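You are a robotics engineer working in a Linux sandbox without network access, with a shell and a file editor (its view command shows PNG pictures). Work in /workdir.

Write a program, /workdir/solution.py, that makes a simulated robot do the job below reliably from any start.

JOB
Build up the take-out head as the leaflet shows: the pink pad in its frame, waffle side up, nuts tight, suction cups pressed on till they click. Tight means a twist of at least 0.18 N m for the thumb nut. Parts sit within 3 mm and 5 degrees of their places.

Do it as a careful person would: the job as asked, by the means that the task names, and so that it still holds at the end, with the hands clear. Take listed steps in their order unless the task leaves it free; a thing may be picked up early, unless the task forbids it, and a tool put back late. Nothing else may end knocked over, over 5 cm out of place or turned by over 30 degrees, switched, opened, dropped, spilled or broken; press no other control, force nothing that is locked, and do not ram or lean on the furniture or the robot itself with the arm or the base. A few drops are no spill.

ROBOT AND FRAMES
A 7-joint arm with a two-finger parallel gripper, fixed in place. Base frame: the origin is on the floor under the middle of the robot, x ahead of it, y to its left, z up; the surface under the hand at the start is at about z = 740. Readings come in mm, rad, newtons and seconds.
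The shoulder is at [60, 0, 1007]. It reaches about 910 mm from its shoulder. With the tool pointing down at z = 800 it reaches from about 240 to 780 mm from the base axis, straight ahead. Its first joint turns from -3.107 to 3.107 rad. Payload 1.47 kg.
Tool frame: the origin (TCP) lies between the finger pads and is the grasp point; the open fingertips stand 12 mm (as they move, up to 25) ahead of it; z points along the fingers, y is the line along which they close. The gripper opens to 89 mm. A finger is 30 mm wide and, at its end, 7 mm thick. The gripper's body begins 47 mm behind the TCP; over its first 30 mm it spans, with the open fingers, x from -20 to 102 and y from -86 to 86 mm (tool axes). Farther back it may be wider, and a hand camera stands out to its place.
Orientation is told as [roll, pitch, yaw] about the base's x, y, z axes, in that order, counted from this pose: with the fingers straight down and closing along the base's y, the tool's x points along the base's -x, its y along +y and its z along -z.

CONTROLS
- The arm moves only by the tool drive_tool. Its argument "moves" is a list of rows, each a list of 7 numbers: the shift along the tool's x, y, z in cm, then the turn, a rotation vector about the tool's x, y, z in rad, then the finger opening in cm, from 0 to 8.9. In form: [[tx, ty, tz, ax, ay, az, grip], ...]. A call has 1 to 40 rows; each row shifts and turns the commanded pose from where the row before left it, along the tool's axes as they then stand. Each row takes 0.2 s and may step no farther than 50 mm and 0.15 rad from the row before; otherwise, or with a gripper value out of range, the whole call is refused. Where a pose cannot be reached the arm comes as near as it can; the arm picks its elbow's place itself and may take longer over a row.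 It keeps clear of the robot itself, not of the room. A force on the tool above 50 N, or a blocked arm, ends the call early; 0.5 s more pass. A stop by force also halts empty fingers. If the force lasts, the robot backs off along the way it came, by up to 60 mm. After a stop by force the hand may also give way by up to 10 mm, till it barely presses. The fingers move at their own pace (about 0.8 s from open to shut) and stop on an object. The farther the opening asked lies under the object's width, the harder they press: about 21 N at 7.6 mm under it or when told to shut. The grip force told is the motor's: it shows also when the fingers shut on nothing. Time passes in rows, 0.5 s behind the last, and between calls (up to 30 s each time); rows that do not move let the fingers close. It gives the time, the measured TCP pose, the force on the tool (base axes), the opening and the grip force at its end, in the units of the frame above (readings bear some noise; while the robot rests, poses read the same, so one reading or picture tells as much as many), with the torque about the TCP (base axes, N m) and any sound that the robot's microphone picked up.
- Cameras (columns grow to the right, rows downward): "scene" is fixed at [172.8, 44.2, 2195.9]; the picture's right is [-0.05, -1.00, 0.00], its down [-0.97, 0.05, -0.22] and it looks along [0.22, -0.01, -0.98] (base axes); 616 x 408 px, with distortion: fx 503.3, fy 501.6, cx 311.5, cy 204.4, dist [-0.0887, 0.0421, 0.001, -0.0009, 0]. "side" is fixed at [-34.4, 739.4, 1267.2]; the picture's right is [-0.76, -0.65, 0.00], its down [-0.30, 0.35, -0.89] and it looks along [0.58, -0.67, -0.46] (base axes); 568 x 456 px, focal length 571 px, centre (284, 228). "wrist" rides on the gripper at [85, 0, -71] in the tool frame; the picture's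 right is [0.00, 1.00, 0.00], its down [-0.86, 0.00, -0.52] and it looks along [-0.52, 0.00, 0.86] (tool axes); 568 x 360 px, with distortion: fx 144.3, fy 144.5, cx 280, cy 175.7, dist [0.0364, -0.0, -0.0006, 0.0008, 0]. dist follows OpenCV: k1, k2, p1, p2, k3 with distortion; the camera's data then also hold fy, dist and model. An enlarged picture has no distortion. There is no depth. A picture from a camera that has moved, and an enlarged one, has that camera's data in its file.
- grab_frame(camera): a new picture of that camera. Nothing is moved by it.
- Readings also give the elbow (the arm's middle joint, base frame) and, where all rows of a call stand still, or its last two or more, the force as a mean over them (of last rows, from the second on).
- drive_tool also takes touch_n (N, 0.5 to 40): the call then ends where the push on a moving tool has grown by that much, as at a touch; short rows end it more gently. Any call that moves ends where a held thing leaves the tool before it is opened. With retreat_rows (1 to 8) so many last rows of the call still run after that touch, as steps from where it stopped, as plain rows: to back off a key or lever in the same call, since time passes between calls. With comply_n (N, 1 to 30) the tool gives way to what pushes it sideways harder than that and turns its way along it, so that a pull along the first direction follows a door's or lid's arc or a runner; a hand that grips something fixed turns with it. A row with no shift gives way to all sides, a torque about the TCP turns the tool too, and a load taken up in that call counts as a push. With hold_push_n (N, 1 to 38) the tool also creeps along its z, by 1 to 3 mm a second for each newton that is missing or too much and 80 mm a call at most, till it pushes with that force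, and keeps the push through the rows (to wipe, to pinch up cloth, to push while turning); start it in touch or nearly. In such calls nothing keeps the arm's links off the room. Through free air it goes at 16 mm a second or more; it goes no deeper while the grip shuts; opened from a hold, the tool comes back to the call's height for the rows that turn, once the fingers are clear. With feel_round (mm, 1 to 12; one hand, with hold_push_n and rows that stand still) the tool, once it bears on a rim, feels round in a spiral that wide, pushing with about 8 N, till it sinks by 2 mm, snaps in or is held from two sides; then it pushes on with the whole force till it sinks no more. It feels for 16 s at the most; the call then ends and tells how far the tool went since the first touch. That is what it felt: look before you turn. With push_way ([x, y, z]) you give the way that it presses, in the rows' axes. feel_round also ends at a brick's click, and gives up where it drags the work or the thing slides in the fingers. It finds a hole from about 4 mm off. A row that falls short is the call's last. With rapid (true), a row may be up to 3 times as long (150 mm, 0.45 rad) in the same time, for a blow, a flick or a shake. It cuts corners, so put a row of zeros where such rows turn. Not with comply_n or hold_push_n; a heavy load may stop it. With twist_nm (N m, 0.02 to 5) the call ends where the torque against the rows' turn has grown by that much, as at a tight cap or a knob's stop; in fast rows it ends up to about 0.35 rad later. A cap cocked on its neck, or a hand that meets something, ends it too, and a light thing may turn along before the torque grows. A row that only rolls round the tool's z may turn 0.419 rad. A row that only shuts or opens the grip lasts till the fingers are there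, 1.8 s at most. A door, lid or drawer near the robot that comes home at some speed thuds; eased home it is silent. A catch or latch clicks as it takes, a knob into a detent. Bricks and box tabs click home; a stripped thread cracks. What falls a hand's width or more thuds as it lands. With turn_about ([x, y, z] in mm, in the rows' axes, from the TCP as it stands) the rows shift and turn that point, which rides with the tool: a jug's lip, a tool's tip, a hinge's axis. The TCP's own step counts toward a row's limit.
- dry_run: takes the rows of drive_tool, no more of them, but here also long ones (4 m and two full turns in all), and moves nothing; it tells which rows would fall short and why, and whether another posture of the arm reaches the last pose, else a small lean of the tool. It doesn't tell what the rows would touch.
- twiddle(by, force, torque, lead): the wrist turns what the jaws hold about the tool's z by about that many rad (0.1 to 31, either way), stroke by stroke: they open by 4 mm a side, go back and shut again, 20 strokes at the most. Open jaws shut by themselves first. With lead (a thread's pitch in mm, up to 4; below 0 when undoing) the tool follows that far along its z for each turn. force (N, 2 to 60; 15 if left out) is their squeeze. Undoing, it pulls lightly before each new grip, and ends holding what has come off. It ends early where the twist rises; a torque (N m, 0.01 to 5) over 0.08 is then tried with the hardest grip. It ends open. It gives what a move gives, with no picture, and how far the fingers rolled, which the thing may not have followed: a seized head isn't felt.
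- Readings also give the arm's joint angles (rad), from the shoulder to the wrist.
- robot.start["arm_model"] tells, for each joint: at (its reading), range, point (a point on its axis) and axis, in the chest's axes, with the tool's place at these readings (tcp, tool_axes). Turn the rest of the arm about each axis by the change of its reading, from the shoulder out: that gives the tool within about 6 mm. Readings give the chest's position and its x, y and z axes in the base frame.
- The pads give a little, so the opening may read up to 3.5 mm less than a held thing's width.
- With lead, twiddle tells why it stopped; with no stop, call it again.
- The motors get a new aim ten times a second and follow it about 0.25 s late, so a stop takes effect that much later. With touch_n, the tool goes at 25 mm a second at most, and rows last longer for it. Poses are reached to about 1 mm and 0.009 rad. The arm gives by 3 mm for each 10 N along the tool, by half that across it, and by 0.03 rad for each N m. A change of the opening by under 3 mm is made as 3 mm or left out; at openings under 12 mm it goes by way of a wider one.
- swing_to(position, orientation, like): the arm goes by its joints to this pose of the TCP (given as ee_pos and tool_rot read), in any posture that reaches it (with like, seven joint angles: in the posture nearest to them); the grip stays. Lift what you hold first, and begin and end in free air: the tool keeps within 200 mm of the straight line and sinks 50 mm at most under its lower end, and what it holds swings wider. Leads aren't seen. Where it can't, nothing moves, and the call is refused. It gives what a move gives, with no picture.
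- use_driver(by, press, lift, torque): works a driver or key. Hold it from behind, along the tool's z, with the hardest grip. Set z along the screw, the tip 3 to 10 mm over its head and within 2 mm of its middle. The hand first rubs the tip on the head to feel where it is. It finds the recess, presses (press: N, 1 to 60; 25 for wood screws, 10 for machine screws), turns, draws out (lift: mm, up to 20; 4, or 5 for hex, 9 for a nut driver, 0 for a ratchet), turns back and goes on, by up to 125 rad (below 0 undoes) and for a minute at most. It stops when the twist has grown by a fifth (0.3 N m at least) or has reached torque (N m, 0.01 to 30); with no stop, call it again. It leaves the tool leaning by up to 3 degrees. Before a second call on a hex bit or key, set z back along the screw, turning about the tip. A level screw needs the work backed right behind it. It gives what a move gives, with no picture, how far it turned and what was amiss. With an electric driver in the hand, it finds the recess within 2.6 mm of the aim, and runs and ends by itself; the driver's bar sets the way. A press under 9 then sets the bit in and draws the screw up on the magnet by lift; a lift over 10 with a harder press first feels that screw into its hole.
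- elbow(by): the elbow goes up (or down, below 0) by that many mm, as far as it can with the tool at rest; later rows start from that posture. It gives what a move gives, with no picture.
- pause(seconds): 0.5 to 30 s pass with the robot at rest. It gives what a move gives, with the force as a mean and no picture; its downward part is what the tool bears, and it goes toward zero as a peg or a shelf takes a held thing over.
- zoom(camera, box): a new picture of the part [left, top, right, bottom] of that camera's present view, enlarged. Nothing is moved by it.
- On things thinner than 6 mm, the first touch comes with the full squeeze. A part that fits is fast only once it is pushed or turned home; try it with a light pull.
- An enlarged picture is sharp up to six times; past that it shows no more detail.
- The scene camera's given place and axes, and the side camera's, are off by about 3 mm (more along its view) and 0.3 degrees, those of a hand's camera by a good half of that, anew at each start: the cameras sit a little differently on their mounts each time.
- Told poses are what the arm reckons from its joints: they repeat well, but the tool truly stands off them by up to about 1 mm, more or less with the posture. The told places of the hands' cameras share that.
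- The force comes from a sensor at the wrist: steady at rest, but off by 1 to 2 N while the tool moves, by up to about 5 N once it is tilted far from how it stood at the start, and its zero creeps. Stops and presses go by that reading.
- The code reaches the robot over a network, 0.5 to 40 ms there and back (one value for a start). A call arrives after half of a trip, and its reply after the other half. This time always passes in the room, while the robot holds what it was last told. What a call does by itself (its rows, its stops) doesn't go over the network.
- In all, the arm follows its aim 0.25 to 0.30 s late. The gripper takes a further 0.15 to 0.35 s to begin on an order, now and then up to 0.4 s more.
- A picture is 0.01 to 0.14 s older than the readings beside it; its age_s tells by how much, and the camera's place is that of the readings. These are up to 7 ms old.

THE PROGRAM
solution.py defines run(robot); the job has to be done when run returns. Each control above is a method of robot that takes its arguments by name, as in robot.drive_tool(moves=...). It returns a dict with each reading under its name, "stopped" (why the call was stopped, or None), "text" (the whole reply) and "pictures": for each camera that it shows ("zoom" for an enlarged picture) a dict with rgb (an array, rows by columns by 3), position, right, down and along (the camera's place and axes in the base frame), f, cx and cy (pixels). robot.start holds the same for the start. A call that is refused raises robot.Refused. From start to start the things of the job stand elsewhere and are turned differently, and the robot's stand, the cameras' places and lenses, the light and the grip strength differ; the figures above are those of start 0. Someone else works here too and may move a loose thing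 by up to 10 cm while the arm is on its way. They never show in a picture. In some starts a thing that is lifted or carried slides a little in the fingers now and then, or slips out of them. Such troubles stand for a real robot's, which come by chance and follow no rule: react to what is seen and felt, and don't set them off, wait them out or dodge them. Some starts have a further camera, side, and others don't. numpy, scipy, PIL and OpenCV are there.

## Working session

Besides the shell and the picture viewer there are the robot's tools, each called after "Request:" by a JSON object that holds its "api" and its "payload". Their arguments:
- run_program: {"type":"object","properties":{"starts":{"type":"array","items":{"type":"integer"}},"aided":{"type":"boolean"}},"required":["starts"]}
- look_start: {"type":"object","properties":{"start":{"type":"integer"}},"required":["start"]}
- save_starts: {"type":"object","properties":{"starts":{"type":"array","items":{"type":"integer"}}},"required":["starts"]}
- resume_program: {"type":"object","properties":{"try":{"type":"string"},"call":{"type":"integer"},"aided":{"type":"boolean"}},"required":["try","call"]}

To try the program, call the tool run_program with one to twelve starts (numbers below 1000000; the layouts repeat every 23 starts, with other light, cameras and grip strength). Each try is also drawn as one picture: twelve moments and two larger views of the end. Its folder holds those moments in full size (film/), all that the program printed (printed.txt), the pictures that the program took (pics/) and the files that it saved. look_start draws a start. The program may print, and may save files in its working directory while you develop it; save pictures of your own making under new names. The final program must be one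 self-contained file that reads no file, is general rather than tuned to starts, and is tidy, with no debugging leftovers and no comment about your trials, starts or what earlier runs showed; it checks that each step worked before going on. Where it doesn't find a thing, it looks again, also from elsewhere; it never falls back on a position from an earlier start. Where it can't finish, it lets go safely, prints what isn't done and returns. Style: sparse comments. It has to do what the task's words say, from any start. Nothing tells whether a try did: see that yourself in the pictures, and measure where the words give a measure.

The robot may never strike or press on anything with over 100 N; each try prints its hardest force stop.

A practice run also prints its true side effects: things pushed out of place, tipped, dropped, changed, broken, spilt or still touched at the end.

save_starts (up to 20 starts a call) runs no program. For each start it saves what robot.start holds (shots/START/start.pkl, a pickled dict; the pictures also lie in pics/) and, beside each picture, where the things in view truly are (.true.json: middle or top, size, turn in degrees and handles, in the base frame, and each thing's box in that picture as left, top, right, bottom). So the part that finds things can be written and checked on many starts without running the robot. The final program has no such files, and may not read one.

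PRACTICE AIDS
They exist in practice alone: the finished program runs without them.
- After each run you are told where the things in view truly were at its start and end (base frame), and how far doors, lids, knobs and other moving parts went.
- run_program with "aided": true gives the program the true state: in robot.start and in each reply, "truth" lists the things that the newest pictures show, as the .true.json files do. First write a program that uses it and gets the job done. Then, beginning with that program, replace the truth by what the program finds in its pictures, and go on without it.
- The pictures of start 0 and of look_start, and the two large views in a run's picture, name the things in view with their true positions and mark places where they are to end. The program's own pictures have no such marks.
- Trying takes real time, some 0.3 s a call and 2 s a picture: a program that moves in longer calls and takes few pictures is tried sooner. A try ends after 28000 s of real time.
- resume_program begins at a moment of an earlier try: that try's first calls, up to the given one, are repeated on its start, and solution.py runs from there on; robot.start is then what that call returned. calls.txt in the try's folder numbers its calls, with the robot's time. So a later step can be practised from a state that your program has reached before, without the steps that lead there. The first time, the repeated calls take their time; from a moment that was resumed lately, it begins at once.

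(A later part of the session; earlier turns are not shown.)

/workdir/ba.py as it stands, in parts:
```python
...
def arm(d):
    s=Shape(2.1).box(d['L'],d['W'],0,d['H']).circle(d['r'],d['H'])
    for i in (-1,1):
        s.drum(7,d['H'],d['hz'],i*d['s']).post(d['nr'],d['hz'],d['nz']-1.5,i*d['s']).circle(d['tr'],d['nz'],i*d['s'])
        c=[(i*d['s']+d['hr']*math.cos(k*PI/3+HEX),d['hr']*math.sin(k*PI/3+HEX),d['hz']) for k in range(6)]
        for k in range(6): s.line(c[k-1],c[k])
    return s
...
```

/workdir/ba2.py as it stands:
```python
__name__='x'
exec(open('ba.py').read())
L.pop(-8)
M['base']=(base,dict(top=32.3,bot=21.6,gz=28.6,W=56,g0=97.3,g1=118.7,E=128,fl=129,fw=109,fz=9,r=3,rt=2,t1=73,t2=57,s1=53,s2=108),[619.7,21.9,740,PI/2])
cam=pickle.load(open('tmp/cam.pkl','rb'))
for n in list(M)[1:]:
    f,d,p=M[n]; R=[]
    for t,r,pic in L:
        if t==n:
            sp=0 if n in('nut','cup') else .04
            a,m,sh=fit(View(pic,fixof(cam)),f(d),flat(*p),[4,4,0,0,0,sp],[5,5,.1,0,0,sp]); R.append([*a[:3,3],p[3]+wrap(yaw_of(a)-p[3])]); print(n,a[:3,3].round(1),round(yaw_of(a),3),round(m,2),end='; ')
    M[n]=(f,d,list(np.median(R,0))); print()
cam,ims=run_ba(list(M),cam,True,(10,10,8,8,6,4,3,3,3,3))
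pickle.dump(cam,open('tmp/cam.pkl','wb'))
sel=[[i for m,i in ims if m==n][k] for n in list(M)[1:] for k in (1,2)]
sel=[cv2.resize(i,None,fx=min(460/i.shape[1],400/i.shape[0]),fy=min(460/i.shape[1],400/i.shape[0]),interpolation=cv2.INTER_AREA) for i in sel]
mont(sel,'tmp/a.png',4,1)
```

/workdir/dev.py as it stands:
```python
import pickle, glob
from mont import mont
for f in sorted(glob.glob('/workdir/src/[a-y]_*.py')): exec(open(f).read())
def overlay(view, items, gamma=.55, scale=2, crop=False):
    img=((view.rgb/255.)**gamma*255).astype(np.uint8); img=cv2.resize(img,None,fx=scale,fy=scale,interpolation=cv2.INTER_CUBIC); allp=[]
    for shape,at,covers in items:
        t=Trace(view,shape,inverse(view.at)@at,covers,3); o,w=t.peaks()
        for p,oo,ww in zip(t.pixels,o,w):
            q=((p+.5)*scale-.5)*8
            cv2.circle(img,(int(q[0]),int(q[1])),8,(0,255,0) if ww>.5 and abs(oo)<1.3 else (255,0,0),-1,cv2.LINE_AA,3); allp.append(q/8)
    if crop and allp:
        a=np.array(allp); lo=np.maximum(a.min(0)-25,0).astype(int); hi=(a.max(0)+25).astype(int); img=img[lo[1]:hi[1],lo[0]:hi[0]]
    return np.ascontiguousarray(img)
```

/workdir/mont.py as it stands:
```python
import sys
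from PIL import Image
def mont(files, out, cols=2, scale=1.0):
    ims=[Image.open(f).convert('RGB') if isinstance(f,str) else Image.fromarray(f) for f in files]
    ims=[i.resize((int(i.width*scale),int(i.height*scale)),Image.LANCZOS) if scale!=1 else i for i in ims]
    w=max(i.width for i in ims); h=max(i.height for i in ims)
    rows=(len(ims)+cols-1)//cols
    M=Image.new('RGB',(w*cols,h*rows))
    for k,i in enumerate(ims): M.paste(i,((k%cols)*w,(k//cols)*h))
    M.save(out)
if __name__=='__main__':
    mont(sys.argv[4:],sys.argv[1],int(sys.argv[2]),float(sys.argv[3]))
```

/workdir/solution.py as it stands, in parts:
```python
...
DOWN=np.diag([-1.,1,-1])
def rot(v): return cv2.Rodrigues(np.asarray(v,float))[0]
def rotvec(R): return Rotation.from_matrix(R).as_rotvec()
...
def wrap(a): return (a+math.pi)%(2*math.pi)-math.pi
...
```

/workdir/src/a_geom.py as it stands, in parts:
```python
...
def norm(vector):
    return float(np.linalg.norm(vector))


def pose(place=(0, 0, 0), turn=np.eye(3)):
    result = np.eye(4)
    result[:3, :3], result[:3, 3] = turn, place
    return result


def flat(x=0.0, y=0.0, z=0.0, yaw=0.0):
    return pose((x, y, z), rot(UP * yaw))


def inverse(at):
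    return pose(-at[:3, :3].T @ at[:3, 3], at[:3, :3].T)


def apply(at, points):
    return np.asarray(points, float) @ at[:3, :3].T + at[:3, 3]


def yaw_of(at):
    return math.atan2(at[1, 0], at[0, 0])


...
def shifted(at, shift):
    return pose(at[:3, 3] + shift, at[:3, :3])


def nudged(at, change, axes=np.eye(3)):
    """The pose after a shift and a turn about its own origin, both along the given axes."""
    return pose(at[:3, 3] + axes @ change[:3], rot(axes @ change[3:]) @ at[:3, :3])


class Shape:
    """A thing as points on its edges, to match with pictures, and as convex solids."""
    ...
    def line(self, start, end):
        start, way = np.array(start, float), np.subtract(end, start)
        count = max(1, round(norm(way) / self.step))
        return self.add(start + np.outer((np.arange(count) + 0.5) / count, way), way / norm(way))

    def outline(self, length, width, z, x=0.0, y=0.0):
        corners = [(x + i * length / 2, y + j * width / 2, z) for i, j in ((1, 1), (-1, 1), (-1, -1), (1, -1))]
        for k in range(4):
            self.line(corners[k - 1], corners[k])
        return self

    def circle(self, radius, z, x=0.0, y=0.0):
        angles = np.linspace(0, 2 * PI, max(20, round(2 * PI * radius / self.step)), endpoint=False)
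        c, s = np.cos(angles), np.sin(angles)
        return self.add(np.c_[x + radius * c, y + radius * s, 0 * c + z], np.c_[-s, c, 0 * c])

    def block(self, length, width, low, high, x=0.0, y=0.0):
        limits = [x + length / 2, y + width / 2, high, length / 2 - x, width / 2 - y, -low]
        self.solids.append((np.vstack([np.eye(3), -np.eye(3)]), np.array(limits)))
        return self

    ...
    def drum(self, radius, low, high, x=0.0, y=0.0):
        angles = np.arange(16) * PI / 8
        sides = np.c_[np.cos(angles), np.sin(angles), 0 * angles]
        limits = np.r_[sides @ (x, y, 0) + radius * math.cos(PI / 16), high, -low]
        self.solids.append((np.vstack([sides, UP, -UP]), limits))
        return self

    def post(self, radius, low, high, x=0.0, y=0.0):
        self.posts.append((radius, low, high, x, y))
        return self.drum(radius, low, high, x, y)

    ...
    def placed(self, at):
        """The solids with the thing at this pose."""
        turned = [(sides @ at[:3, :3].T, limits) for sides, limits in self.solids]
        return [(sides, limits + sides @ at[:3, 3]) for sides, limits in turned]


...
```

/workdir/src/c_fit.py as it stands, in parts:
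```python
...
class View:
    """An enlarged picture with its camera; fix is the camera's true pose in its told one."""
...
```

View /workdir/tmp/a.png

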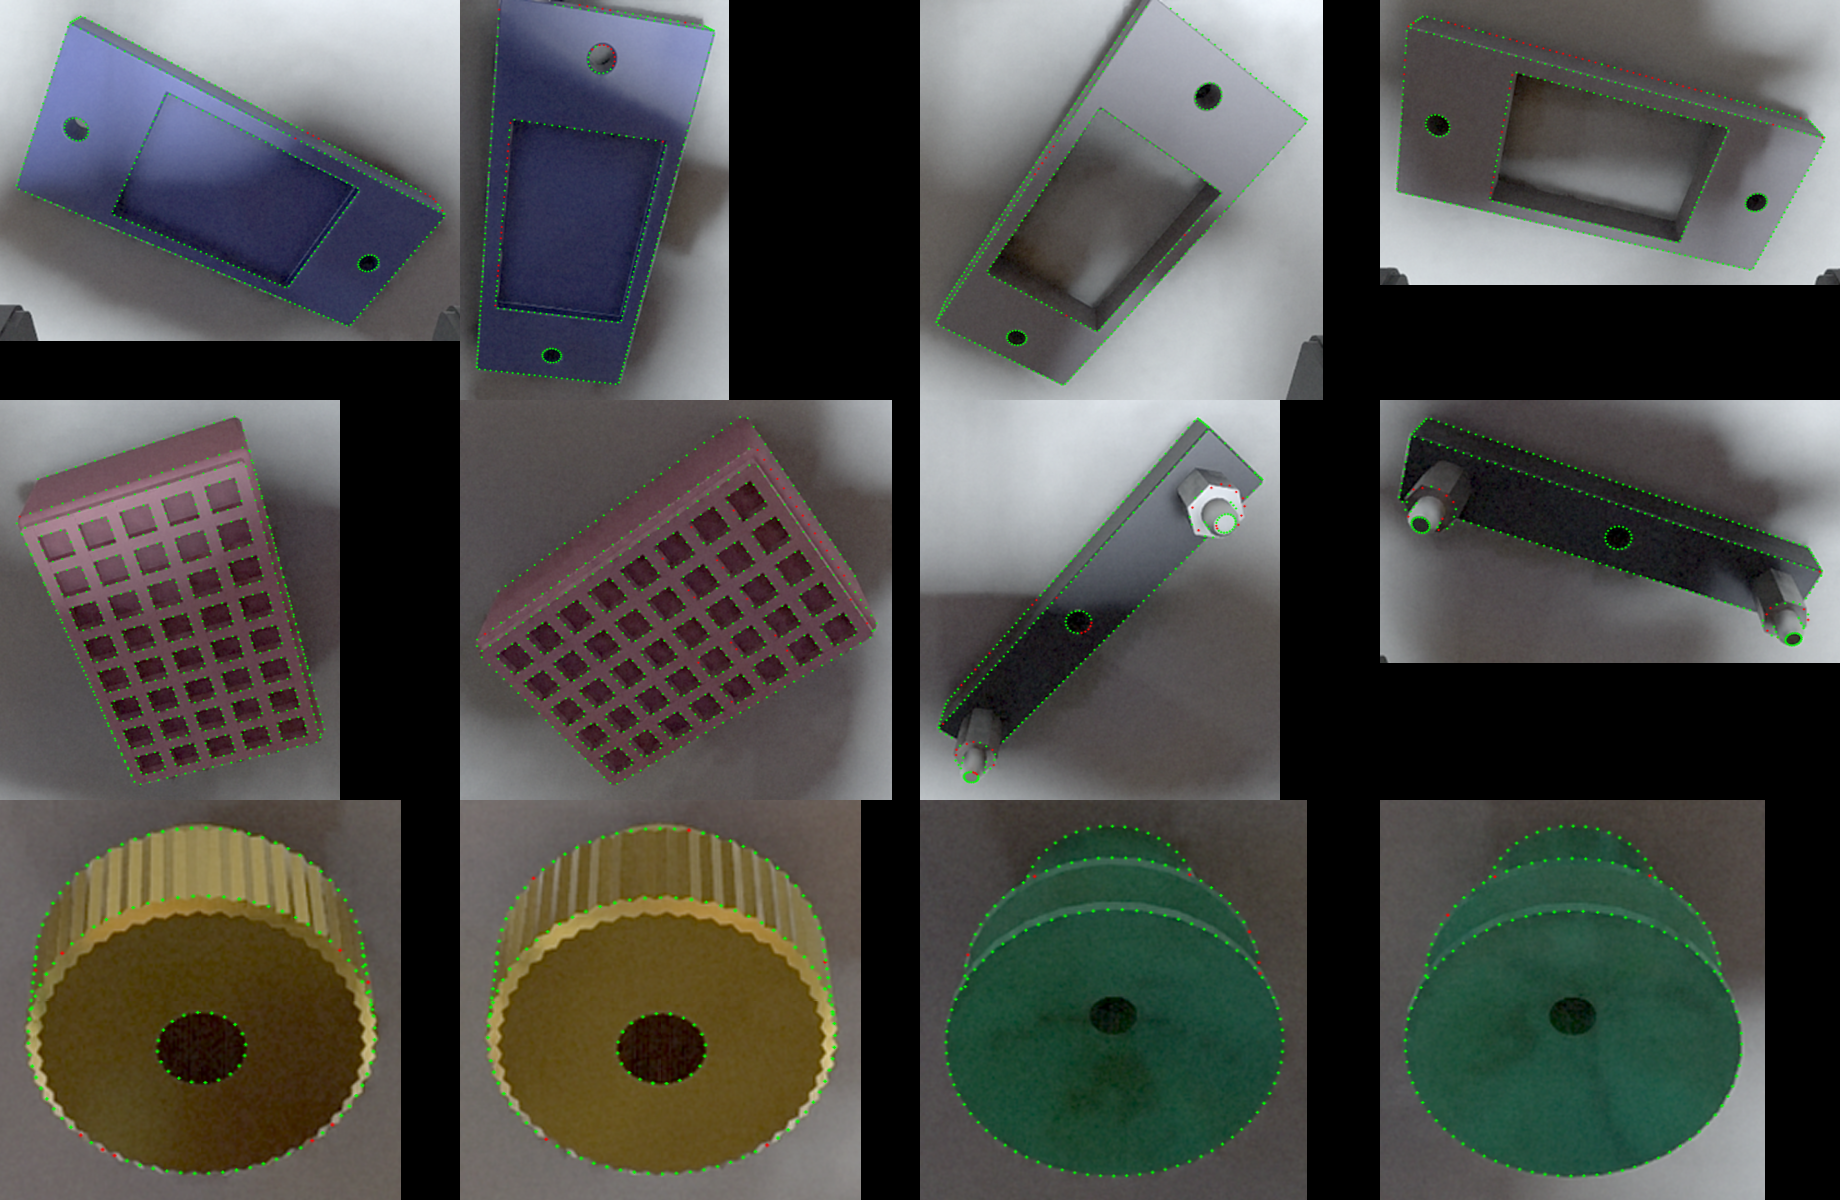

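```bash
cd /workdir
cat > src/b_parts.py <<'EOF'

# ---------------------------------------------------------------- the things

TABLE = 740.0
DECK, GROOVE = 32.2, 28.3            # heights of the head's plate and of its grooves over the table
INNER, OUTER, FITTING = 53.0, 108.0, 48.2   # the studs and an arm's fittings, from the middle
INNER_TIP, OUTER_TIP = 73.0, 56.8
POCKET = 9.0                         # height of the pocket's floor in the backing plate


def head_shape():
    shape = Shape(3.0).outline(194.2, 55.8, DECK).outline(256, 55.8, 21.4).outline(129.5, 109.5, 7.7)
    shape.block(256, 55.8, 21.4, GROOVE).block(194.2, 55.8, 21.4, DECK).block(129.5, 109.5, 0, 7.7).drum(20, 0, 22)
    for side in (-1, 1):
        shape.outline(9.3, 55.8, DECK, side * 123.3).block(9.3, 55.8, 21.4, DECK, side * 123.3)
        shape.outline(21.5, 55.8, GROOVE, side * OUTER)
    shape.step = 1.6
    for side, (x, foot, tip) in itertools.product((-1, 1), ((INNER, DECK, INNER_TIP), (OUTER, GROOVE, OUTER_TIP))):
        shape.post(2.9, foot, tip - 1, side * x).circle(1.9, tip, side * x)
    return shape


def slab_shape(height, length, width):
    shape = Shape().box(127.9, 55.3, 0, height).outline(length, width, height)
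    return shape.circle(3.6, height, -INNER).circle(3.6, height, INNER)


def pad_shape():
    shape = Shape().outline(65.8, 44.1, 22.4).outline(65.8, 44.1, 1.7).outline(63.5, 41.5, 26)
    shape.block(65.8, 44.1, 1.7, 22.4).block(63.5, 41.5, 0, 26)
    shape.step = 4.0
    for i, j in itertools.product(range(8), range(5)):
        shape.outline(5.3, 5.5, 26, (i - 3.5) * 7.65, (j - 2) * 7.85)
    return shape


def arm_shape():
    shape = Shape().box(119.5, 19.4, 0, 14).circle(3.6, 14)
    for x in (-FITTING, FITTING):
        corners = [(x + 7.2 * math.cos(k * PI / 3), 7.2 * math.sin(k * PI / 3), 29.8) for k in range(6)]
        for k in range(6):
            shape.line(corners[k - 1], corners[k])
        shape.drum(6.4, 14, 29.8, x).post(3.4, 29.8, 36.5, x).circle(2.0, 37.8, x)
    return shape


def nut_shape():
    shape = Shape(1.1).post(12.9, 8.8, 18).post(9, 0, 8.8).drum(12, 18, 19)
    return shape.circle(12.9, 18.2).circle(12.9, 8.8).circle(3.27, 19).circle(9, 0)


def cup_shape():
    shape = Shape(1.1).circle(13.5, 21.3).drum(13.5, 20.7, 21.3).circle(12.5, 12.3).drum(12.5, 11.3, 12.3)
    return shape.post(7.85, 0, 8).drum(8, 8, 21).circle(7.85, 0)


def leaflet_shape():
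    return Shape(6.0).outline(420, 297, 0, 0, 148.5).block(420, 297, -150, 0, 0, 148.5)


class Kind:
    """A kind of loose part: its shape, its size, and how high over its foot the fingertips grip it."""

    def __init__(self, name, shape, size, grip_height):
        self.name, self.shape, self.grip_height = name, shape, grip_height
        self.length, self.width, self.height = size
        self.round = self.length == self.width
        self.corners = np.array(list(itertools.product((-0.5, 0.5), (-0.5, 0.5), (0, 1)))) * size


HEAD, LEAFLET = head_shape(), leaflet_shape()
PLATE = Kind("backing plate", slab_shape(12, 67.2, 45.1), (128, 55.6, 12), 2.0)
PAD = Kind("pad", pad_shape(), (66, 44, 26), 7.0)
FRAME = Kind("pad frame", slab_shape(14, 67.4, 45.8), (128, 55.6, 14), 2.0)
ARM = Kind("cup arm", arm_shape(), (120, 20, 38), 5.5)
NUT = Kind("thumb nut", nut_shape(), (26, 26, 19), 11.0)
CUP = Kind("suction cup", cup_shape(), (27, 27, 21.5), 3.0)


def fingertip(gap):
    """How far the fingertips stand ahead of the TCP at this opening."""
    return math.sqrt(57 ** 2 - (gap - 17) ** 2 / 4) - 32


def finger_shape(gap):
    shape, tip = Shape(), fingertip(gap)
    for side, (low, high, thick) in itertools.product((-1, 1), ((0, 20, 10), (20, 40, 15), (40, 75, 36))):
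        shape.block(33, thick, tip - high, tip - low + 1, 0, side * (gap + thick - 2) / 2)
    return shape

EOF
cat > src/d_arm.py <<'EOF'

# ---------------------------------------------------------------- moving the arm

def tool_turn(yaw, tilt=0.0):
    """The tool's axes at this yaw, leaning by tilt toward the side of the hand camera."""
    return rot(UP * yaw) @ DOWN @ rot((0, tilt, 0))


class Arm:
    def __init__(self, robot):
        self.robot = robot
        model, chest = robot.start["arm_model"], np.array(robot.start["chest position"])
        self.zero = np.array(model["at"])
        self.low, self.high = np.array(model["range"]).T
        self.pivots, self.axes = np.array(model["point"]) + chest, np.array(model["axis"])
        self.tool = pose(np.array(model["tcp"]) + chest, Rotation.from_matrix(np.array(model["tool_axes"]).T).as_matrix())
        self.shoulder = self.pivots[0]
        self.note(robot.start)
        self.aim, self.opening = self.at, min(self.gap, 89.0)

    def note(self, reply):
        self.reply = reply
        self.at = pose(reply["ee_pos"], Rotation.from_euler("xyz", reply["tool_rot"]).as_matrix() @ DOWN)
        self.gap, self.force = reply["finger_gap"], np.array(reply.get("mean force", reply["contact_force"]))
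        return reply

    def bearing(self, place):
        return math.atan2(place[1] - self.shoulder[1], place[0] - self.shoulder[0])

    def distance(self, place):
        return norm(place[:2] - self.shoulder[:2])

    def forward(self, joints):
        total, pivots, axes = np.eye(4), [], []
        for change, pivot, axis in zip(joints - self.zero, self.pivots, self.axes):
            pivots.append(apply(total, pivot))
            axes.append(total[:3, :3] @ axis)
            turn = rot(axis * change)
            total = total @ pose(pivot - turn @ pivot, turn)
        return total @ self.tool, np.array(pivots), np.array(axes)

    def joints_for(self, goal, spare=0.12):
        """The joint angles that reach the pose with the elbow up, or None."""
        joints = np.array([self.bearing(goal[:3, 3]), 0.5, 0, 1.6, 0, 1.0, PI - self.split(goal)[1]])
        free = [0, 1, 3, 4, 5, 6]
        for _ in range(25):
            at, pivots, axes = self.forward(joints)
            error = np.r_[(goal[:3, 3] - at[:3, 3]) / 300, rotvec(goal[:3, :3] @ at[:3, :3].T)]
            if np.abs(error).max() < 1e-3:
                within = (joints > self.low + spare).all() and (joints < self.high - spare).all()
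                return joints if within and joints[3] > 0.5 and joints[5] > 0.15 else None
            rates = np.vstack([np.cross(axes, at[:3, 3] - pivots).T / 300, axes.T])[:, free]
            step = np.linalg.solve(rates.T @ rates + 1e-4 * np.eye(6), rates.T @ error)
            joints[free] += step * min(1.0, 0.4 / np.abs(step).max())
        return None

    def reaches(self, *goals):
        return all(self.joints_for(goal) is not None for goal in goals)

    def split(self, at):
        """A tool pose's lean as a rotation vector, and its yaw from the arm's bearing, 0 to 2 pi."""
        axis = np.cross(-UP, at[:3, 2])
        lean = axis * math.atan2(norm(axis), -at[2, 2]) / max(norm(axis), 1e-9)
        level = rot(-lean) @ at[:3, :3]
        return lean, (math.atan2(-level[0, 1], level[1, 1]) - self.bearing(at[:3, 3])) % (2 * PI)

    def path(self, start, goal, step=45.0):
        """Poses along a straight line; the wrist turns the way that its range allows."""
        (lean, yaw), (last_lean, last_yaw) = self.split(start), self.split(goal)
        here, there = start[:3, 3], goal[:3, 3]
        sweep = self.bearing(there) - self.bearing(here)
        turn = math.hypot(abs(last_yaw - yaw + sweep) + 0.3 * abs(sweep), norm(last_lean - lean))
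        count = max(1, math.ceil(norm(there - here) / step), math.ceil(turn / 0.13))
        poses = []
        for share in np.arange(1, count + 1) / count:
            place = here + share * (there - here)
            level = tool_turn(yaw + share * (last_yaw - yaw) + self.bearing(place))
            poses.append(pose(place, rot(lean + share * (last_lean - lean)) @ level))
        return poses

    def drive(self, poses, still=0, **options):
        """Runs through the poses; gives why the arm stopped early, or None."""
        poses = [self.aim] + list(poses)
        poses += poses[-1:] * still
        steps = [inverse(a) @ b for a, b in zip(poses, poses[1:])]
        rows = [[*(s[:3, 3] / 10).tolist(), *rotvec(s[:3, :3]).tolist(), self.opening / 10] for s in steps]
        for first in range(0, len(rows), 40):
            stop = self.note(self.robot.drive_tool(moves=rows[first:first + 40], **options))["stopped"]
            goal = poses[min(first + 40, len(rows))]
            error = np.r_[self.at[:3, 3] - goal[:3, 3], rotvec(self.at[:3, :3] @ goal[:3, :3].T)]
            if stop and "row's line" in stop:
                way = goal[:3, 3] - poses[first][:3, 3]
                self.aim = shifted(goal, way * (error[:3] @ way) / max(way @ way, 1e-9))
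            elif stop or norm(error[:3]) > 6 + 0.4 * norm(self.force) or norm(error[3:]) > 0.04:
                self.aim, stop = self.at, stop or "fell short"
            elif norm(self.force) < 3:
                self.aim = nudged(goal, error * (0.8 if norm(goal[:3, 3] - poses[first][:3, 3]) > 100 else 0.35))
            else:
                self.aim = goal
            if stop:
                return stop
        return None

    def move(self, *goals, step=45.0, still=0, **options):
        poses = [self.aim]
        for goal in goals:
            poses += self.path(poses[-1], goal, step)
        return self.drive(poses[1:], still, **options)

    def shift(self, way, **options):
        return self.move(shifted(self.aim, way), **options)

    def grip(self, opening):
        self.opening = float(np.clip(opening, 0, 89))
        self.drive([], still=2)

    def swing(self, goal):
        turn = Rotation.from_matrix(goal[:3, :3] @ DOWN).as_euler("xyz")
        self.note(self.robot.swing_to(position=goal[:3, 3].tolist(), orientation=turn.tolist(),
                                      like=self.joints_for(goal).tolist()))
        self.aim = self.at

EOF
cat > src/e_eyes.py <<'EOF'

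# ---------------------------------------------------------------- the cameras

class Eyes:
    def __init__(self, robot, arm):
        self.robot, self.arm = robot, arm
        self.lenses = robot.start["pictures"]
        self.mount = inverse(arm.at) @ View(self.lenses["wrist"]).told
        self.fixes = {"wrist": np.eye(4), "scene": np.eye(4)}

    def whole_pixels(self, camera, points):
        """Where the points lie in a camera's whole picture."""
        lens = self.lenses[camera]
        at = self.arm.at @ self.mount if camera == "wrist" else View(lens).told
        seen = apply(inverse(at), points)
        seen[:, 2] = np.maximum(seen[:, 2], 0.4 * np.linalg.norm(seen[:, :2], axis=1))
        inner = np.array([[lens["f"], 0, lens["cx"]], [0, lens.get("fy", lens["f"]), lens["cy"]], [0, 0, 1]])
        return cv2.projectPoints(seen, np.zeros(3), np.zeros(3), inner, np.array(lens.get("dist", np.zeros(5)), float))[0][:, 0]

    def zoom(self, camera, low, high):
        size = np.array(self.lenses[camera]["rgb"].shape[1::-1], float)
        half = size / 2 * np.clip(((high - low) / size).max(), 1 / 6, 0.98)
        middle = np.clip((low + high) / 2, half, size - half)
        reply = self.robot.zoom(camera=camera, box=[*(middle - half).tolist(), *(middle + half).tolist()])
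        return View(reply["pictures"]["zoom"], self.fixes[camera])

    def look(self, points, margin=10.0, camera="wrist"):
        """An enlarged picture that shows the points and the margin round them."""
        around = np.vstack([np.reshape(points, (-1, 3)) + (i, j, 0) for i in (-margin, margin) for j in (-margin, margin)])
        pixels = np.clip(self.whole_pixels(camera, around), 0, self.lenses[camera]["rgb"].shape[1::-1])
        return self.zoom(camera, pixels.min(axis=0), pixels.max(axis=0))

EOF
cat > dbg.py <<'EOF'

import pickle as _pk
_LOG = open('log.txt', 'w', buffering=1)
_VIEWS = []
def dlog(*a):
    print(*[np.round(x, 2).tolist() if isinstance(x, np.ndarray) else round(float(x), 3) if isinstance(x, (float, np.floating)) else x for x in a], file=_LOG)
class Spy:
    def __init__(s, robot):
        s._r = robot; s.start = robot.start; s.Refused = robot.Refused; s.n = 0
    def __getattr__(s, name):
        f = getattr(s._r, name)
        def call(**k):
            r = f(**k); s.n += 1
            if name in ('zoom', 'grab_frame'):
                dlog('  #%d' % s.n, name, k.get('camera'))
            elif name != 'dry_run':
                opt = {a: b for a, b in k.items() if a not in ('moves', 'position', 'orientation', 'like')}
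                extra = [l for l in r['text'].split('\n') if l.split(':')[0] not in ('time', 'ee_pos', 'tool_rot', 'contact_force', 'moment', 'finger_gap', 'gripper_force', 'joint angles', 'elbow', 'chest position', 'chest axes', 'mean force', "joints allow a turn about the tool's z of", 'stops so far')]
                extra = [l.replace('the force on the tool changed by as much as was asked; the commanded pose now lies on the row\'s line, as far along as the tool got', 'TOUCH') for l in extra]
                dlog('  #%d' % s.n, name[:5], len(k.get('moves', [])), opt or '', 't', r['time'], r['ee_pos'], r['tool_rot'], 'F', r['contact_force'], 'Mz', r['moment'][2], 'g', r['finger_gap'], r['gripper_force'], 'q3', r['joint angles'][2], *extra, [x for x in r if x not in s.start and x not in ('mean force', "joints allow a turn about the tool's z of")] or '')
            return r
        return call
EOF
cat > exp.py <<'EOF'
def run(robot):
    robot=Spy(robot); arm=Arm(robot); eyes=Eyes(robot,arm)
    eyes.fixes['wrist']=pose((-1.15,.65,.37),rot((-.0023,-.0012,-.0032)))
    head=flat(619.63,21.91,740.2,1.572)
    arm.swing(pose((450,200,950),tool_turn(1.57)))
    def up(z=890): arm.shift(UP*(z-arm.aim[2,3]))
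    def pick(kind,guess,yaw):
        R=tool_turn(yaw); arm.opening=min(89,kind.width+22)
        arm.move(pose((*guess[:2,3],890),R),pose((*guess[:2,3],820),R),still=1)
        sp=0 if kind.round else .05
        at,m,sh=fit(eyes.look(apply(guess,kind.corners)),kind.shape,guess,[5,5,0,0,0,sp],[5,5,.3,0,0,sp],finger_shape(arm.gap).placed(arm.at))
        dlog('PICK',kind.name,at[:3,3],yaw_of(at),m,sh)
        if not kind.round: R=tool_turn(yaw+wrap(yaw_of(at)-yaw,PI))
        g=pose(at[:3,3]+UP*(kind.grip_height+fingertip(kind.width)),R)
        arm.move(shifted(g,UP*25)); arm.move(g,step=5,touch_n=5); arm.grip(0)
        h=inverse(arm.at)@at; up(); return h
    def place(kind,h,goal,above):
        R=lambda: goal@inverse(h)
        t=R()
        if kind.round: t=pose(goal[:3,3]-tool_turn(2.4)@h[:3,3],tool_turn(2.4))
        arm.move(pose((*t[:2,3],890),t[:3,:3]),shifted(t,UP*above),still=1)
        g=arm.at@h; sp=0 if kind.round else .03
        v=eyes.look(apply(g,kind.corners))
        at,m,sh=fit(v,kind.shape,g,[3,0,3,0,.05,0],[3,1,3,.01,.05,sp],finger_shape(arm.gap).placed(arm.at),arm.at[:3,:3])
        h2=inverse(arm.at)@at; dlog('HELD',h[:3,3],h2[:3,3],rotvec(h2[:3,:3]@h[:3,:3].T)*57.3,m,sh)
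        hd,m,sh=fit(v,HEAD,head,[1.5,1.5,0,0,0,0],[1,1,.3,0,0,.002],finger_shape(arm.gap).placed(arm.at)+kind.shape.placed(at))
        dlog('HEAD',hd[:3,3]-head[:3,3],m,sh)
        t=pose(goal[:3,3]-t[:3,:3]@h2[:3,3],t[:3,:3]) if kind.round else goal@inverse(h2)
        dlog('seat',t[:3,3])
        arm.move(shifted(t,UP*above)); arm.move(shifted(t,-UP*2),step=3,touch_n=4); return t
    def leave(kind,goal):
        arm.grip(kind.width+8); up(860); arm.drive([],still=1); sp=0 if kind.round else .03
        at,m,sh=fit(eyes.look(apply(goal,kind.corners)),kind.shape,goal,[2,2,3,0,0,sp],[2,2,3,.02,.02,sp],finger_shape(arm.gap).placed(arm.at))
        dlog('PLACED',(inverse(goal)@at)[:3,3],rotvec((inverse(goal)@at)[:3,:3])*57.3,m,sh); up(); return at
    def same(h,goal): return goal if (goal@inverse(h))[1,0]<0 else goal@flat(yaw=PI)
    h=pick(PLATE,flat(369,248,740.2,.526),.526+PI); g=same(h,head@flat(z=DECK)); place(PLATE,h,g,48); p=leave(PLATE,g)
    h=pick(PAD,flat(526,235,740.2,-.467),-.467+PI); g=same(h,flat(*p[:2,3],740.2+DECK+POCKET,yaw_of(p))); place(PAD,h,g,20); leave(PAD,g)
    h=pick(FRAME,flat(650.6,390.5,740.2,1.881),1.881); g=same(h,head@flat(z=DECK+12)); place(FRAME,h,g,36); leave(FRAME,g)
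    h=pick(ARM,flat(458.7,25,740.2,1.278),1.278); g=head@flat(OUTER,0,GROOVE,PI/2); g=g if (g@inverse(h))[0,0]>0 else g@flat(yaw=PI); place(ARM,h,g,36); a=leave(ARM,g)
    h=pick(CUP,flat(320,-72.4,740.2),2.4); g=flat(*apply(a,(FITTING,0,29.8))); t=place(CUP,h,g,16)
    for k in range(5): arm.shift(-UP*2,still=2)
    leave(CUP,g)
    h=pick(NUT,flat(510.4,-206,740.2),2.4); g=flat(*apply(head,(-INNER,0,DECK+26))); place(NUT,h,g,22)
    for k in range(6):
        r=arm.note(robot.twiddle(by=6.28,lead=1.0,torque=.25)); arm.aim=arm.at
        v=eyes.look(apply(g,NUT.corners),15)
        at,m,sh=fit(v,NUT.shape,shifted(g,UP*8),[0,0,10,0,0,0],[.3,.3,10,0,0,0],finger_shape(arm.gap).placed(arm.at)); dlog('NUT',at[:3,3]-g[:3,3],m,sh)
    arm.opening=arm.gap; up()
EOF
cat src/[a-y]_*.py dbg.py exp.py > solution.py
```

```text
(no output)
```

Request:
{"api": "run_program", "payload": {"starts": [0], "aided": true}}

```text
start 0: the program ran to its end; ended at 162 s after 104 calls; force stops 0; side effects: none; picture: runs/006_start0/film.png
truly, at the start (base frame, mm): backing plate middle [369.0, 247.0, 746.0], turned 30.0 degrees; pink waffle pad middle [527.0, 234.0, 753.0], turned -27.0 degrees; pad frame middle [651.0, 389.0, 747.0], turned 108.0 degrees; cup arm middle [459.0, 24.0, 759.0], turned 163.0 degrees; cup arm middle [843.0, -218.0, 759.0], turned 175.0 degrees; thumb nut middle [552.0, -314.0, 749.0], turned 105.0 degrees; suction cup middle [732.0, 96.0, 751.0], turned 1.0 degrees; thumb nut middle [493.0, -106.0, 749.0], turned -20.0 degrees; suction cup middle [642.0, -158.0, 751.0], turned -175.0 degrees; thumb nut middle [510.0, -208.0, 749.0], turned 112.0 degrees; suction cup middle [320.0, -74.0, 751.0], turned -172.0 degrees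; thumb nut middle [571.0, -401.0, 749.0], turned 73.0 degrees; suction cup middle [749.0, -274.0, 751.0], turned 73.0 degrees
truly, at the end (base frame, mm): backing plate middle [620.0, 20.0, 778.0], turned -90.0 degrees; pink waffle pad middle [620.0, 20.0, 793.0], turned -90.0 degrees; pad frame middle [620.0, 20.0, 791.0], turned 90.0 degrees; cup arm middle [621.0, 128.0, 787.0], turned -90.0 degrees; cup arm middle [843.0, -218.0, 759.0], turned 175.0 degrees; thumb nut middle [552.0, -314.0, 749.0], turned 105.0 degrees; suction cup middle [732.0, 96.0, 751.0], turned 1.0 degrees; thumb nut middle [493.0, -106.0, 749.0], turned -20.0 degrees; suction cup middle [642.0, -158.0, 751.0], turned -175.0 degrees; thumb nut middle [785.0, -39.0, 749.0], turned -46.0 degrees; suction cup middle [467.0, 130.0, 751.0], turned 114.0 degrees; thumb nut middle [571.0, -401.0, 749.0], turned 73.0 degrees; suction cup middle [749.0, -274.0, 751.0], turned 73.0 degrees; leaflet middle [924.0, 126.0, 873.0], turned -100.0 degrees
```

```bash
cd /workdir; D=$(ls -d runs/* | tail -1); echo $D; grep -v zoom $D/log.txt | grep -E -v "^  #[0-9]+ drive [0-9]+  t .* q3 [-0-9.]+ *$" | cut -c1-420; echo; grep -A22 "PICK suction" $D/log.txt | tail -10
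```

```text
runs/006_start0
  #1 swing 0  t 5.9 [449.7, 199.6, 949.8] [0.003, 0.003, 1.566] F [-0.3, 0.2, -0.1] Mz 0.0 g 88.7 0.0 q3 0.052 
PICK backing plate [368.38, 248.1, 740.04] 0.525 0.913 1.0
  #5 drive 6 {'touch_n': 5} t 13.2 [368.0, 248.1, 763.5] [-0.002, 0.005, -2.62] F [0.0, -0.1, 0.2] Mz 0.0 g 77.9 0.1 q3 -0.003 
HELD [0.35, 0.15, 23.47] [-1.2, -0.71, 23.37] [0.06, -0.4, 0.45] 0.911 0.95
HEAD [0.25, -0.05, 0.06] 0.6 0.082
seat [618.95, 20.99, 795.79]
  #11 drive 17 {'touch_n': 4} t 26.7 [619.3, 21.0, 795.4] [0.002, 0.012, 1.579] F [-0.1, 0.0, 0.0] Mz -0.01 g 56.0 21.2 q3 -0.274 stopped in row 17: TOUCH ['stopped in row 17']
PLACED [-0.28, 0.04, -0.38] [-0.35, -0.15, 0.45] 0.849 1.0
PICK pad [525.93, 235.17, 740.32] -0.467 0.902 1.0
  #20 drive 6 {'touch_n': 5} t 36.8 [526.4, 235.1, 770.6] [0.002, -0.003, 2.674] F [-0.5, -0.3, 0.1] Mz -0.01 g 66.4 0.0 q3 -0.023 
HELD [-0.14, 0.36, 30.58] [-0.93, 0.15, 30.19] [-0.1, 0.31, 0.13] 0.718 0.801
HEAD [-0.02, 0.04, -0.07] 0.847 0.147
seat [619.75, 21.1, 811.58]
  #26 drive 8 {'touch_n': 4} t 46.7 [620.2, 20.8, 813.5] [-0.004, -0.009, 1.581] F [-0.5, -0.1, 0.4] Mz 0.0 g 42.5 20.6 q3 -0.257 stopped in row 8: TOUCH ['stopped in row 8']
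PLACED [0.31, 0.51, 0.55] [-0.18, 1.92, -0.14] 0.875 1.0
PICK pad frame [650.55, 390.72, 740.3] 1.879 0.966 1.0
  #35 drive 6 {'touch_n': 5} t 58.3 [651.6, 390.4, 763.7] [-0.002, 0.0, 1.883] F [-0.5, -0.3, -0.1] Mz 0.0 g 77.9 0.1 q3 -0.089 
HELD [-0.68, 0.95, 23.5] [-2.33, 0.53, 26.42] [0.1, -2.07, 0.21] 0.515 0.945
HEAD [-0.24, 0.0, -0.05] 0.278 0.08
seat [620.17, 20.6, 810.89]
  #41 drive 13 {'touch_n': 4} t 69.1 [619.5, 21.5, 833.3] [0.0, 0.042, 1.574] F [-0.9, 0.9, -0.1] Mz -0.04 g 56.0 19.8 q3 -0.283 stopped in row 6: TOUCH ['stopped in row 6']
PLACED [0.04, 0.43, -0.53] [0.15, -0.09, 0.23] 0.784 1.0
PICK cup arm [458.64, 25.47, 740.24] 1.279 0.88 1.0
  #50 drive 5 {'touch_n': 5} t 77.5 [459.1, 25.1, 771.0] [-0.002, -0.005, 1.281] F [-0.5, 0.3, 0.3] Mz -0.01 g 42.5 0.0 q3 -0.29 
HELD [0.03, 0.45, 30.16] [2.25, -0.47, 32.09] [0.23, -0.14, 0.38] 0.418 0.853
HEAD [0.34, -0.06, -0.01] 0.678 0.37
seat [617.28, 129.5, 800.6]
  #56 drive 13 {'touch_n': 4} t 88.6 [618.1, 129.0, 801.1] [0.0, 0.002, -3.136] F [-1.4, -0.5, 2.7] Mz -0.01 g 20.0 20.6 q3 -0.124 
PLACED [-0.24, -0.19, -0.14] [-0.11, 0.01, 0.26] 0.862 1.0
PICK suction cup [319.76, -72.12, 740.32] -0.0 0.967 1.0
  #65 drive 5 {'touch_n': 5} t 98.5 [320.6, -72.3, 767.9] [0.0, 0.0, 2.398] F [-0.5, 0.3, 0.0] Mz -0.01 g 48.4 0.0 q3 -0.382 
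HELD [-0.66, 0.42, 27.78] [-2.95, 0.27, 26.67] [-0.04, -0.07, -0.0] 0.42 0.624
HEAD [0.12, -0.0, -0.0] 0.833 0.009
seat [573.9, 127.97, 824.82]
  #71 drive 7 {'touch_n': 4} t 106.5 [574.5, 127.7, 833.0] [-0.002, 0.002, 2.396] F [-0.5, -0.1, 0.4] Mz -0.01 g 22.3 20.9 q3 -0.052 stopped in row 5: TOUCH ['stopped in row 5']
PLACED [1.15, 1.65, 2.02] [-0.13, 0.29, 0.0] 0.13 1.0
PICK thumb nut [510.03, -205.53, 740.23] -0.0 0.887 1.0
  #85 drive 6 {'touch_n': 5} t 122.4 [510.4, -205.3, 776.4] [0.004, 0.004, 2.396] F [-0.2, -0.2, -0.1] Mz 0.0 g 48.1 0.1 q3 -0.272 
HELD [-0.18, 0.21, 36.27] [-2.62, -0.02, 38.67] [-0.03, -0.02, -0.0] 0.388 0.772
HEAD [0.29, -0.08, -0.02] 0.572 0.205
seat [621.61, -32.87, 837.07]
  #91 drive 9 {'touch_n': 4} t 129.9 [621.8, -33.0, 847.9] [0.0, 0.0, 2.402] F [-0.2, -0.2, -0.7] Mz -0.01 g 25.9 20.7 q3 -0.168 stopped in row 7: TOUCH ['stopped in row 7']
  #92 twidd 0 {'by': 6.28, 'lead': 1.0, 'torque': 0.25} t 150.9 [622.1, -32.0, 845.8] [0.004, -0.005, 2.923] F [-0.4, 0.3, -0.2] Mz 0.0 g 0.0 16.3 q3 -0.075 fingers rolled: 2.618 strokes: 2 stopped: the grip shut on nothing ['fingers rolled', 'strokes']
NUT [-0.0, 0.06, 7.59] 0.295 0.262
  #94 twidd 0 {'by': 6.28, 'lead': 1.0, 'torque': 0.25} t 153.0 [622.1, -32.0, 845.8] [0.004, -0.005, 2.923] F [-0.4, 0.2, -0.3] Mz 0.0 g 0.0 16.8 q3 -0.075 fingers rolled: 0.0 strokes: 0 stopped: the jaws are shut, and hold nothing ['fingers rolled', 'strokes']
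NUT [-0.01, -0.0, 7.61] 0.233 0.256
  #96 twidd 0 {'by': 6.28, 'lead': 1.0, 'torque': 0.25} t 155.1 [622.1, -32.0, 845.8] [0.004, -0.005, 2.923] F [-0.3, 0.4, -0.2] Mz -0.01 g 0.0 17.0 q3 -0.075 fingers rolled: 0.0 strokes: 0 stopped: the jaws are shut, and hold nothing ['fingers rolled', 'strokes']
NUT [-0.0, 0.03, 7.69] 0.452 0.25
  #98 twidd 0 {'by': 6.28, 'lead': 1.0, 'torque': 0.25} t 157.3 [622.1, -32.0, 845.8] [0.004, -0.005, 2.923] F [-0.3, 0.4, -0.2] Mz -0.01 g 0.0 17.5 q3 -0.075 fingers rolled: 0.0 strokes: 0 stopped: the jaws are shut, and hold nothing ['fingers rolled', 'strokes']
NUT [0.0, 0.07, 7.5] 0.364 0.262
  #100 twidd 0 {'by': 6.28, 'lead': 1.0, 'torque': 0.25} t 159.4 [622.1, -32.0, 845.8] [0.004, -0.005, 2.923] F [-0.2, 0.3, -0.2] Mz -0.01 g 0.0 17.2 q3 -0.075 fingers rolled: 0.0 strokes: 0 stopped: the jaws are shut, and hold nothing ['fingers rolled', 'strokes']
NUT [-0.01, 0.05, 17.13] 0.375 0.047
  #102 twidd 0 {'by': 6.28, 'lead': 1.0, 'torque': 0.25} t 161.5 [622.1, -32.0, 845.8] [0.004, -0.005, 2.923] F [-0.2, 0.4, -0.2] Mz -0.01 g 0.0 17.7 q3 -0.075 fingers rolled: 0.0 strokes: 0 stopped: the jaws are shut, and hold nothing ['fingers rolled', 'strokes']
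NUT [-0.01, 0.04, 17.13] 0.25 0.047

  #73 drive 3  t 108.8 [574.8, 127.8, 832.9] [-0.002, 0.0, 2.396] F [-3.4, -0.5, 6.8] Mz 0.0 g 22.3 20.7 q3 -0.052 
  #74 drive 3  t 110.0 [573.9, 127.4, 831.8] [-0.002, 0.002, 2.396] F [-4.5, -1.3, 8.9] Mz 0.0 g 22.3 20.7 q3 -0.052 
  #75 drive 3  t 111.2 [574.7, 126.6, 830.1] [-0.002, 0.002, 2.396] F [-3.2, -1.7, 9.5] Mz 0.01 g 22.3 20.5 q3 -0.054 
  #76 drive 3  t 112.3 [575.8, 126.9, 830.1] [-0.003, 0.003, 2.395] F [-2.7, -2.0, 11.0] Mz 0.01 g 22.3 20.6 q3 -0.054 
  #77 drive 2  t 114.5 [575.7, 126.9, 830.3] [-0.002, 0.0, 2.397] F [0.0, 0.2, -0.2] Mz -0.01 g 34.7 0.1 q3 -0.052 
  #78 drive 1  t 115.3 [573.8, 127.7, 852.9] [-0.002, 0.002, 2.397] F [-0.5, 0.2, -0.4] Mz -0.01 g 34.7 0.0 q3 -0.054 
  #79 drive 1  t 116.1 [574.0, 127.7, 852.7] [-0.002, 0.002, 2.397] F [-0.2, 0.1, -0.3] Mz -0.01 g 34.7 0.1 q3 -0.054 
  #80 zoom wrist
PLACED [1.15, 1.65, 2.02] [-0.13, 0.29, 0.0] 0.13 1.0
  #81 drive 1  t 117.0 [573.7, 127.7, 890.0] [-0.002, 0.002, 2.397] F [-0.6, -0.2, -0.3] Mz 0.0 g 34.7 0.0 q3 -0.056 
```

```bash
cd /workdir; D=runs/006_start0; ls $D/pics | grep png | tr '\n' ' '; python3 - <<'EOF'
from mont import mont
from PIL import Image; import numpy as np
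mont([((np.array(Image.open(f'runs/006_start0/pics/{n:03d}_zoom.png').convert('RGB'))/255.)**.6*255).astype(np.uint8) for n in (9,24,39,54,69,89)],'tmp/a.png',3,1)
EOF
```

```text
000_scene.png 000_side.png 000_wrist.png 004_zoom.png 012_zoom.png 020_zoom.png 024_zoom.png 031_zoom.png 038_zoom.png 042_zoom.png 050_zoom.png 057_zoom.png 060_zoom.png 068_zoom.png 075_zoom.png 079_zoom.png 086_zoom.png 099_zoom.png 102_zoom.png 110_zoom.png 115_zoom.png 117_zoom.png 119_zoom.png 121_zoom.png 124_zoom.png 126_zoom.png Traceback (most recent call last):
  File "<stdin>", line 3, in <module>
    fp = builtins.open(filename, "rb")
FileNotFoundError: [Errno 2] No such file or directory: 'runs/006_start0/pics/009_zoom.png'
```

View /workdir/tmp/a.png

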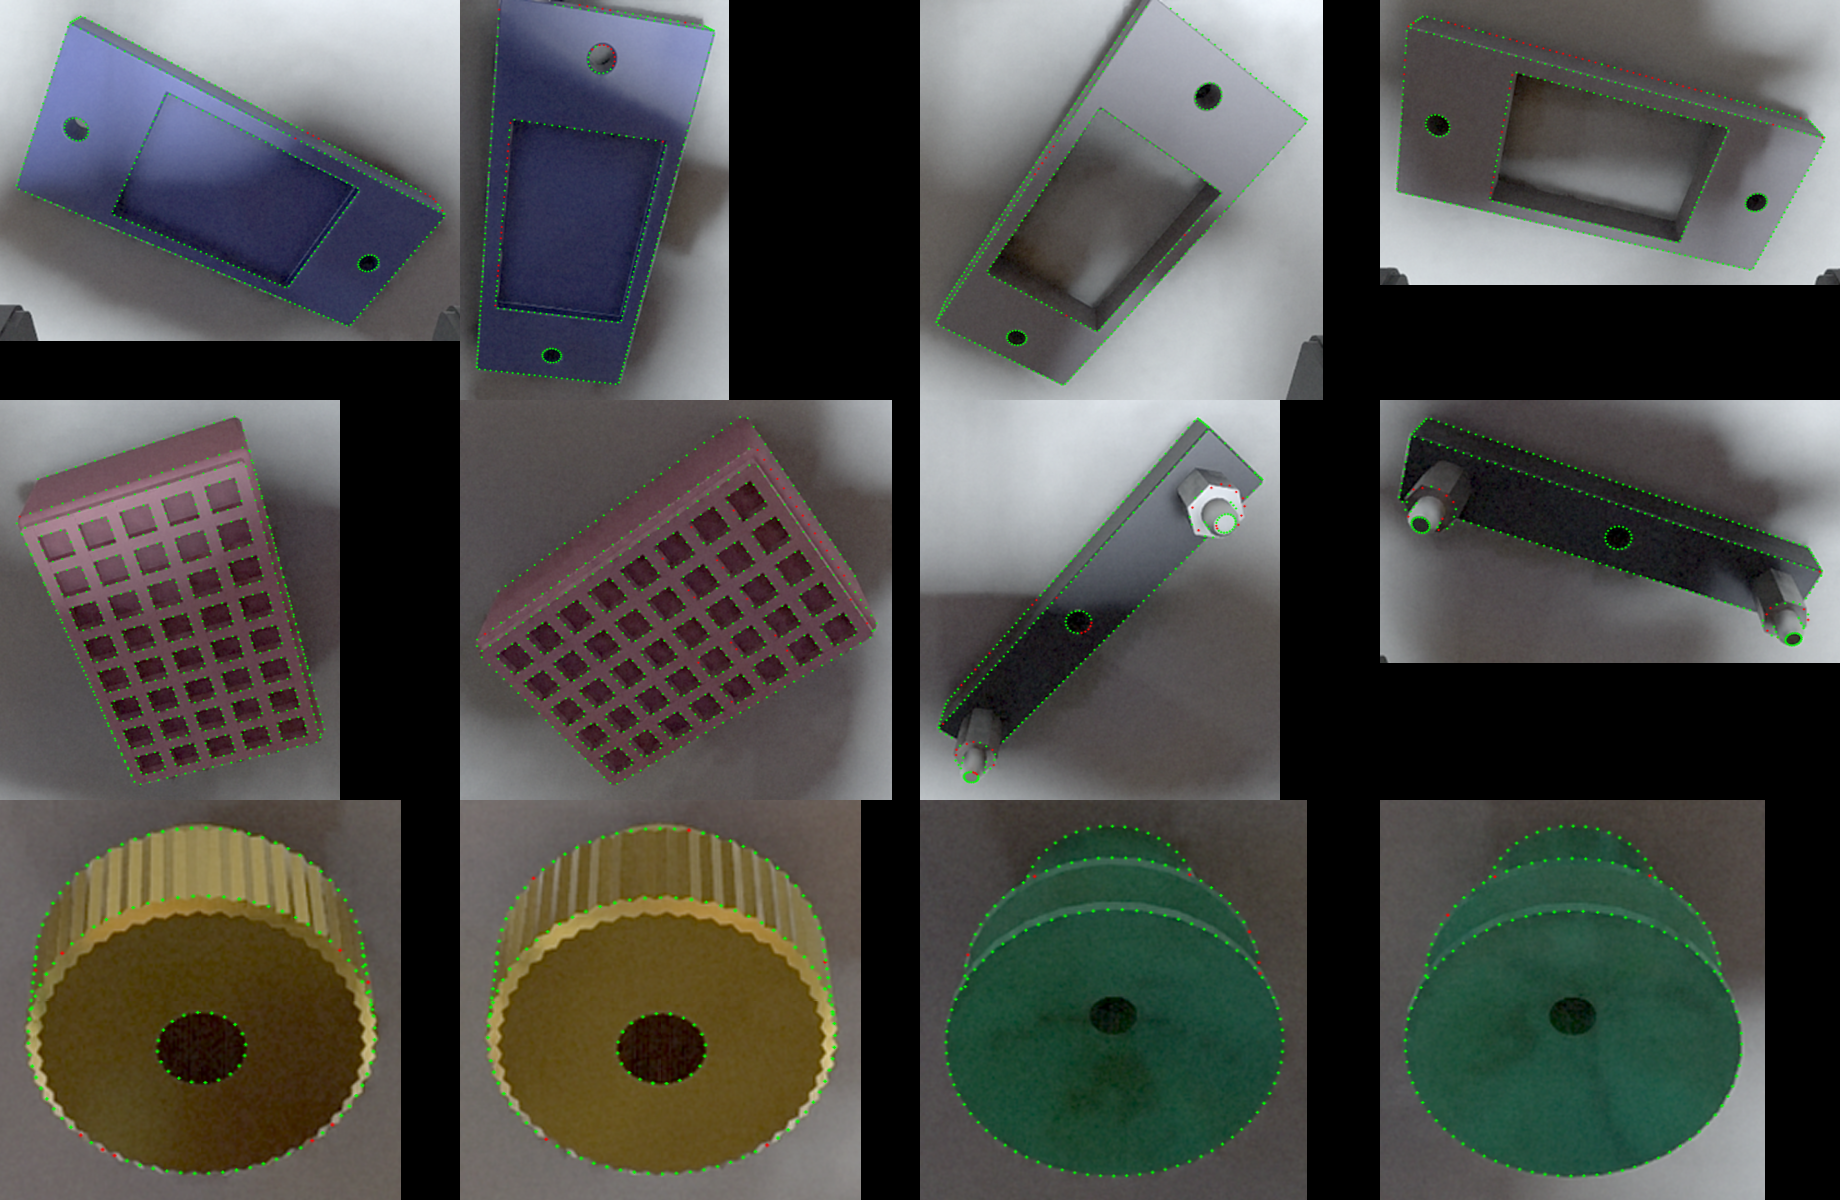

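```bash
cd /workdir; cat >> dev.py <<'EOF'
import json
from PIL import Image
def pics(run):
    return sorted(glob.glob(f'{run}/pics/*_zoom.png'))
def loadpic(f):
    d=json.load(open(f[:-4]+'.json')); d['rgb']=np.array(Image.open(f).convert('RGB')); return d
def gam(rgb,g=.6): return ((rgb/255.)**g*255).astype(np.uint8)
EOF
python3 - <<'EOF'
exec(open('dev.py').read())
P=pics('runs/006_start0')
mont([gam(loadpic(P[i])['rgb']) for i in (1,4,7,10,13,16)],'tmp/c.png',3,.85)
EOF
grep -B3 "HELD" runs/006_start0/log.txt | grep drive | cut -c1-150 | head -6
```

```text
  #7 drive 3  t 16.7 [368.5, 248.3, 890.1] [0.002, 0.005, -2.618] F [0.0, -0.2, -1.4] Mz 0.0 g 56.0 21.2 q3 0.009 
  #8 drive 21  t 21.5 [619.9, 22.2, 841.7] [0.0, 0.005, 1.571] F [-0.5, -0.1, -1.2] Mz -0.01 g 56.0 21.2 q3 -0.291 
  #22 drive 3  t 40.1 [525.9, 235.6, 889.9] [0.0, 0.0, 2.672] F [-0.3, -0.2, -1.2] Mz -0.01 g 42.5 20.8 q3 -0.026 
  #23 drive 13  t 43.3 [619.7, 22.1, 832.0] [-0.002, 0.0, 1.581] F [-0.4, 0.1, -0.8] Mz 0.0 g 42.5 20.0 q3 -0.269 
  #37 drive 3  t 62.5 [650.6, 390.3, 889.2] [-0.002, 0.002, 1.883] F [-0.4, -0.1, -0.9] Mz -0.01 g 56.0 21.1 q3 -0.094 
  #38 drive 12  t 66.3 [620.1, 21.5, 845.2] [-0.001, 0.003, 1.577] F [-0.6, -0.2, -1.0] Mz 0.0 g 56.0 21.1 q3 -0.271 
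```

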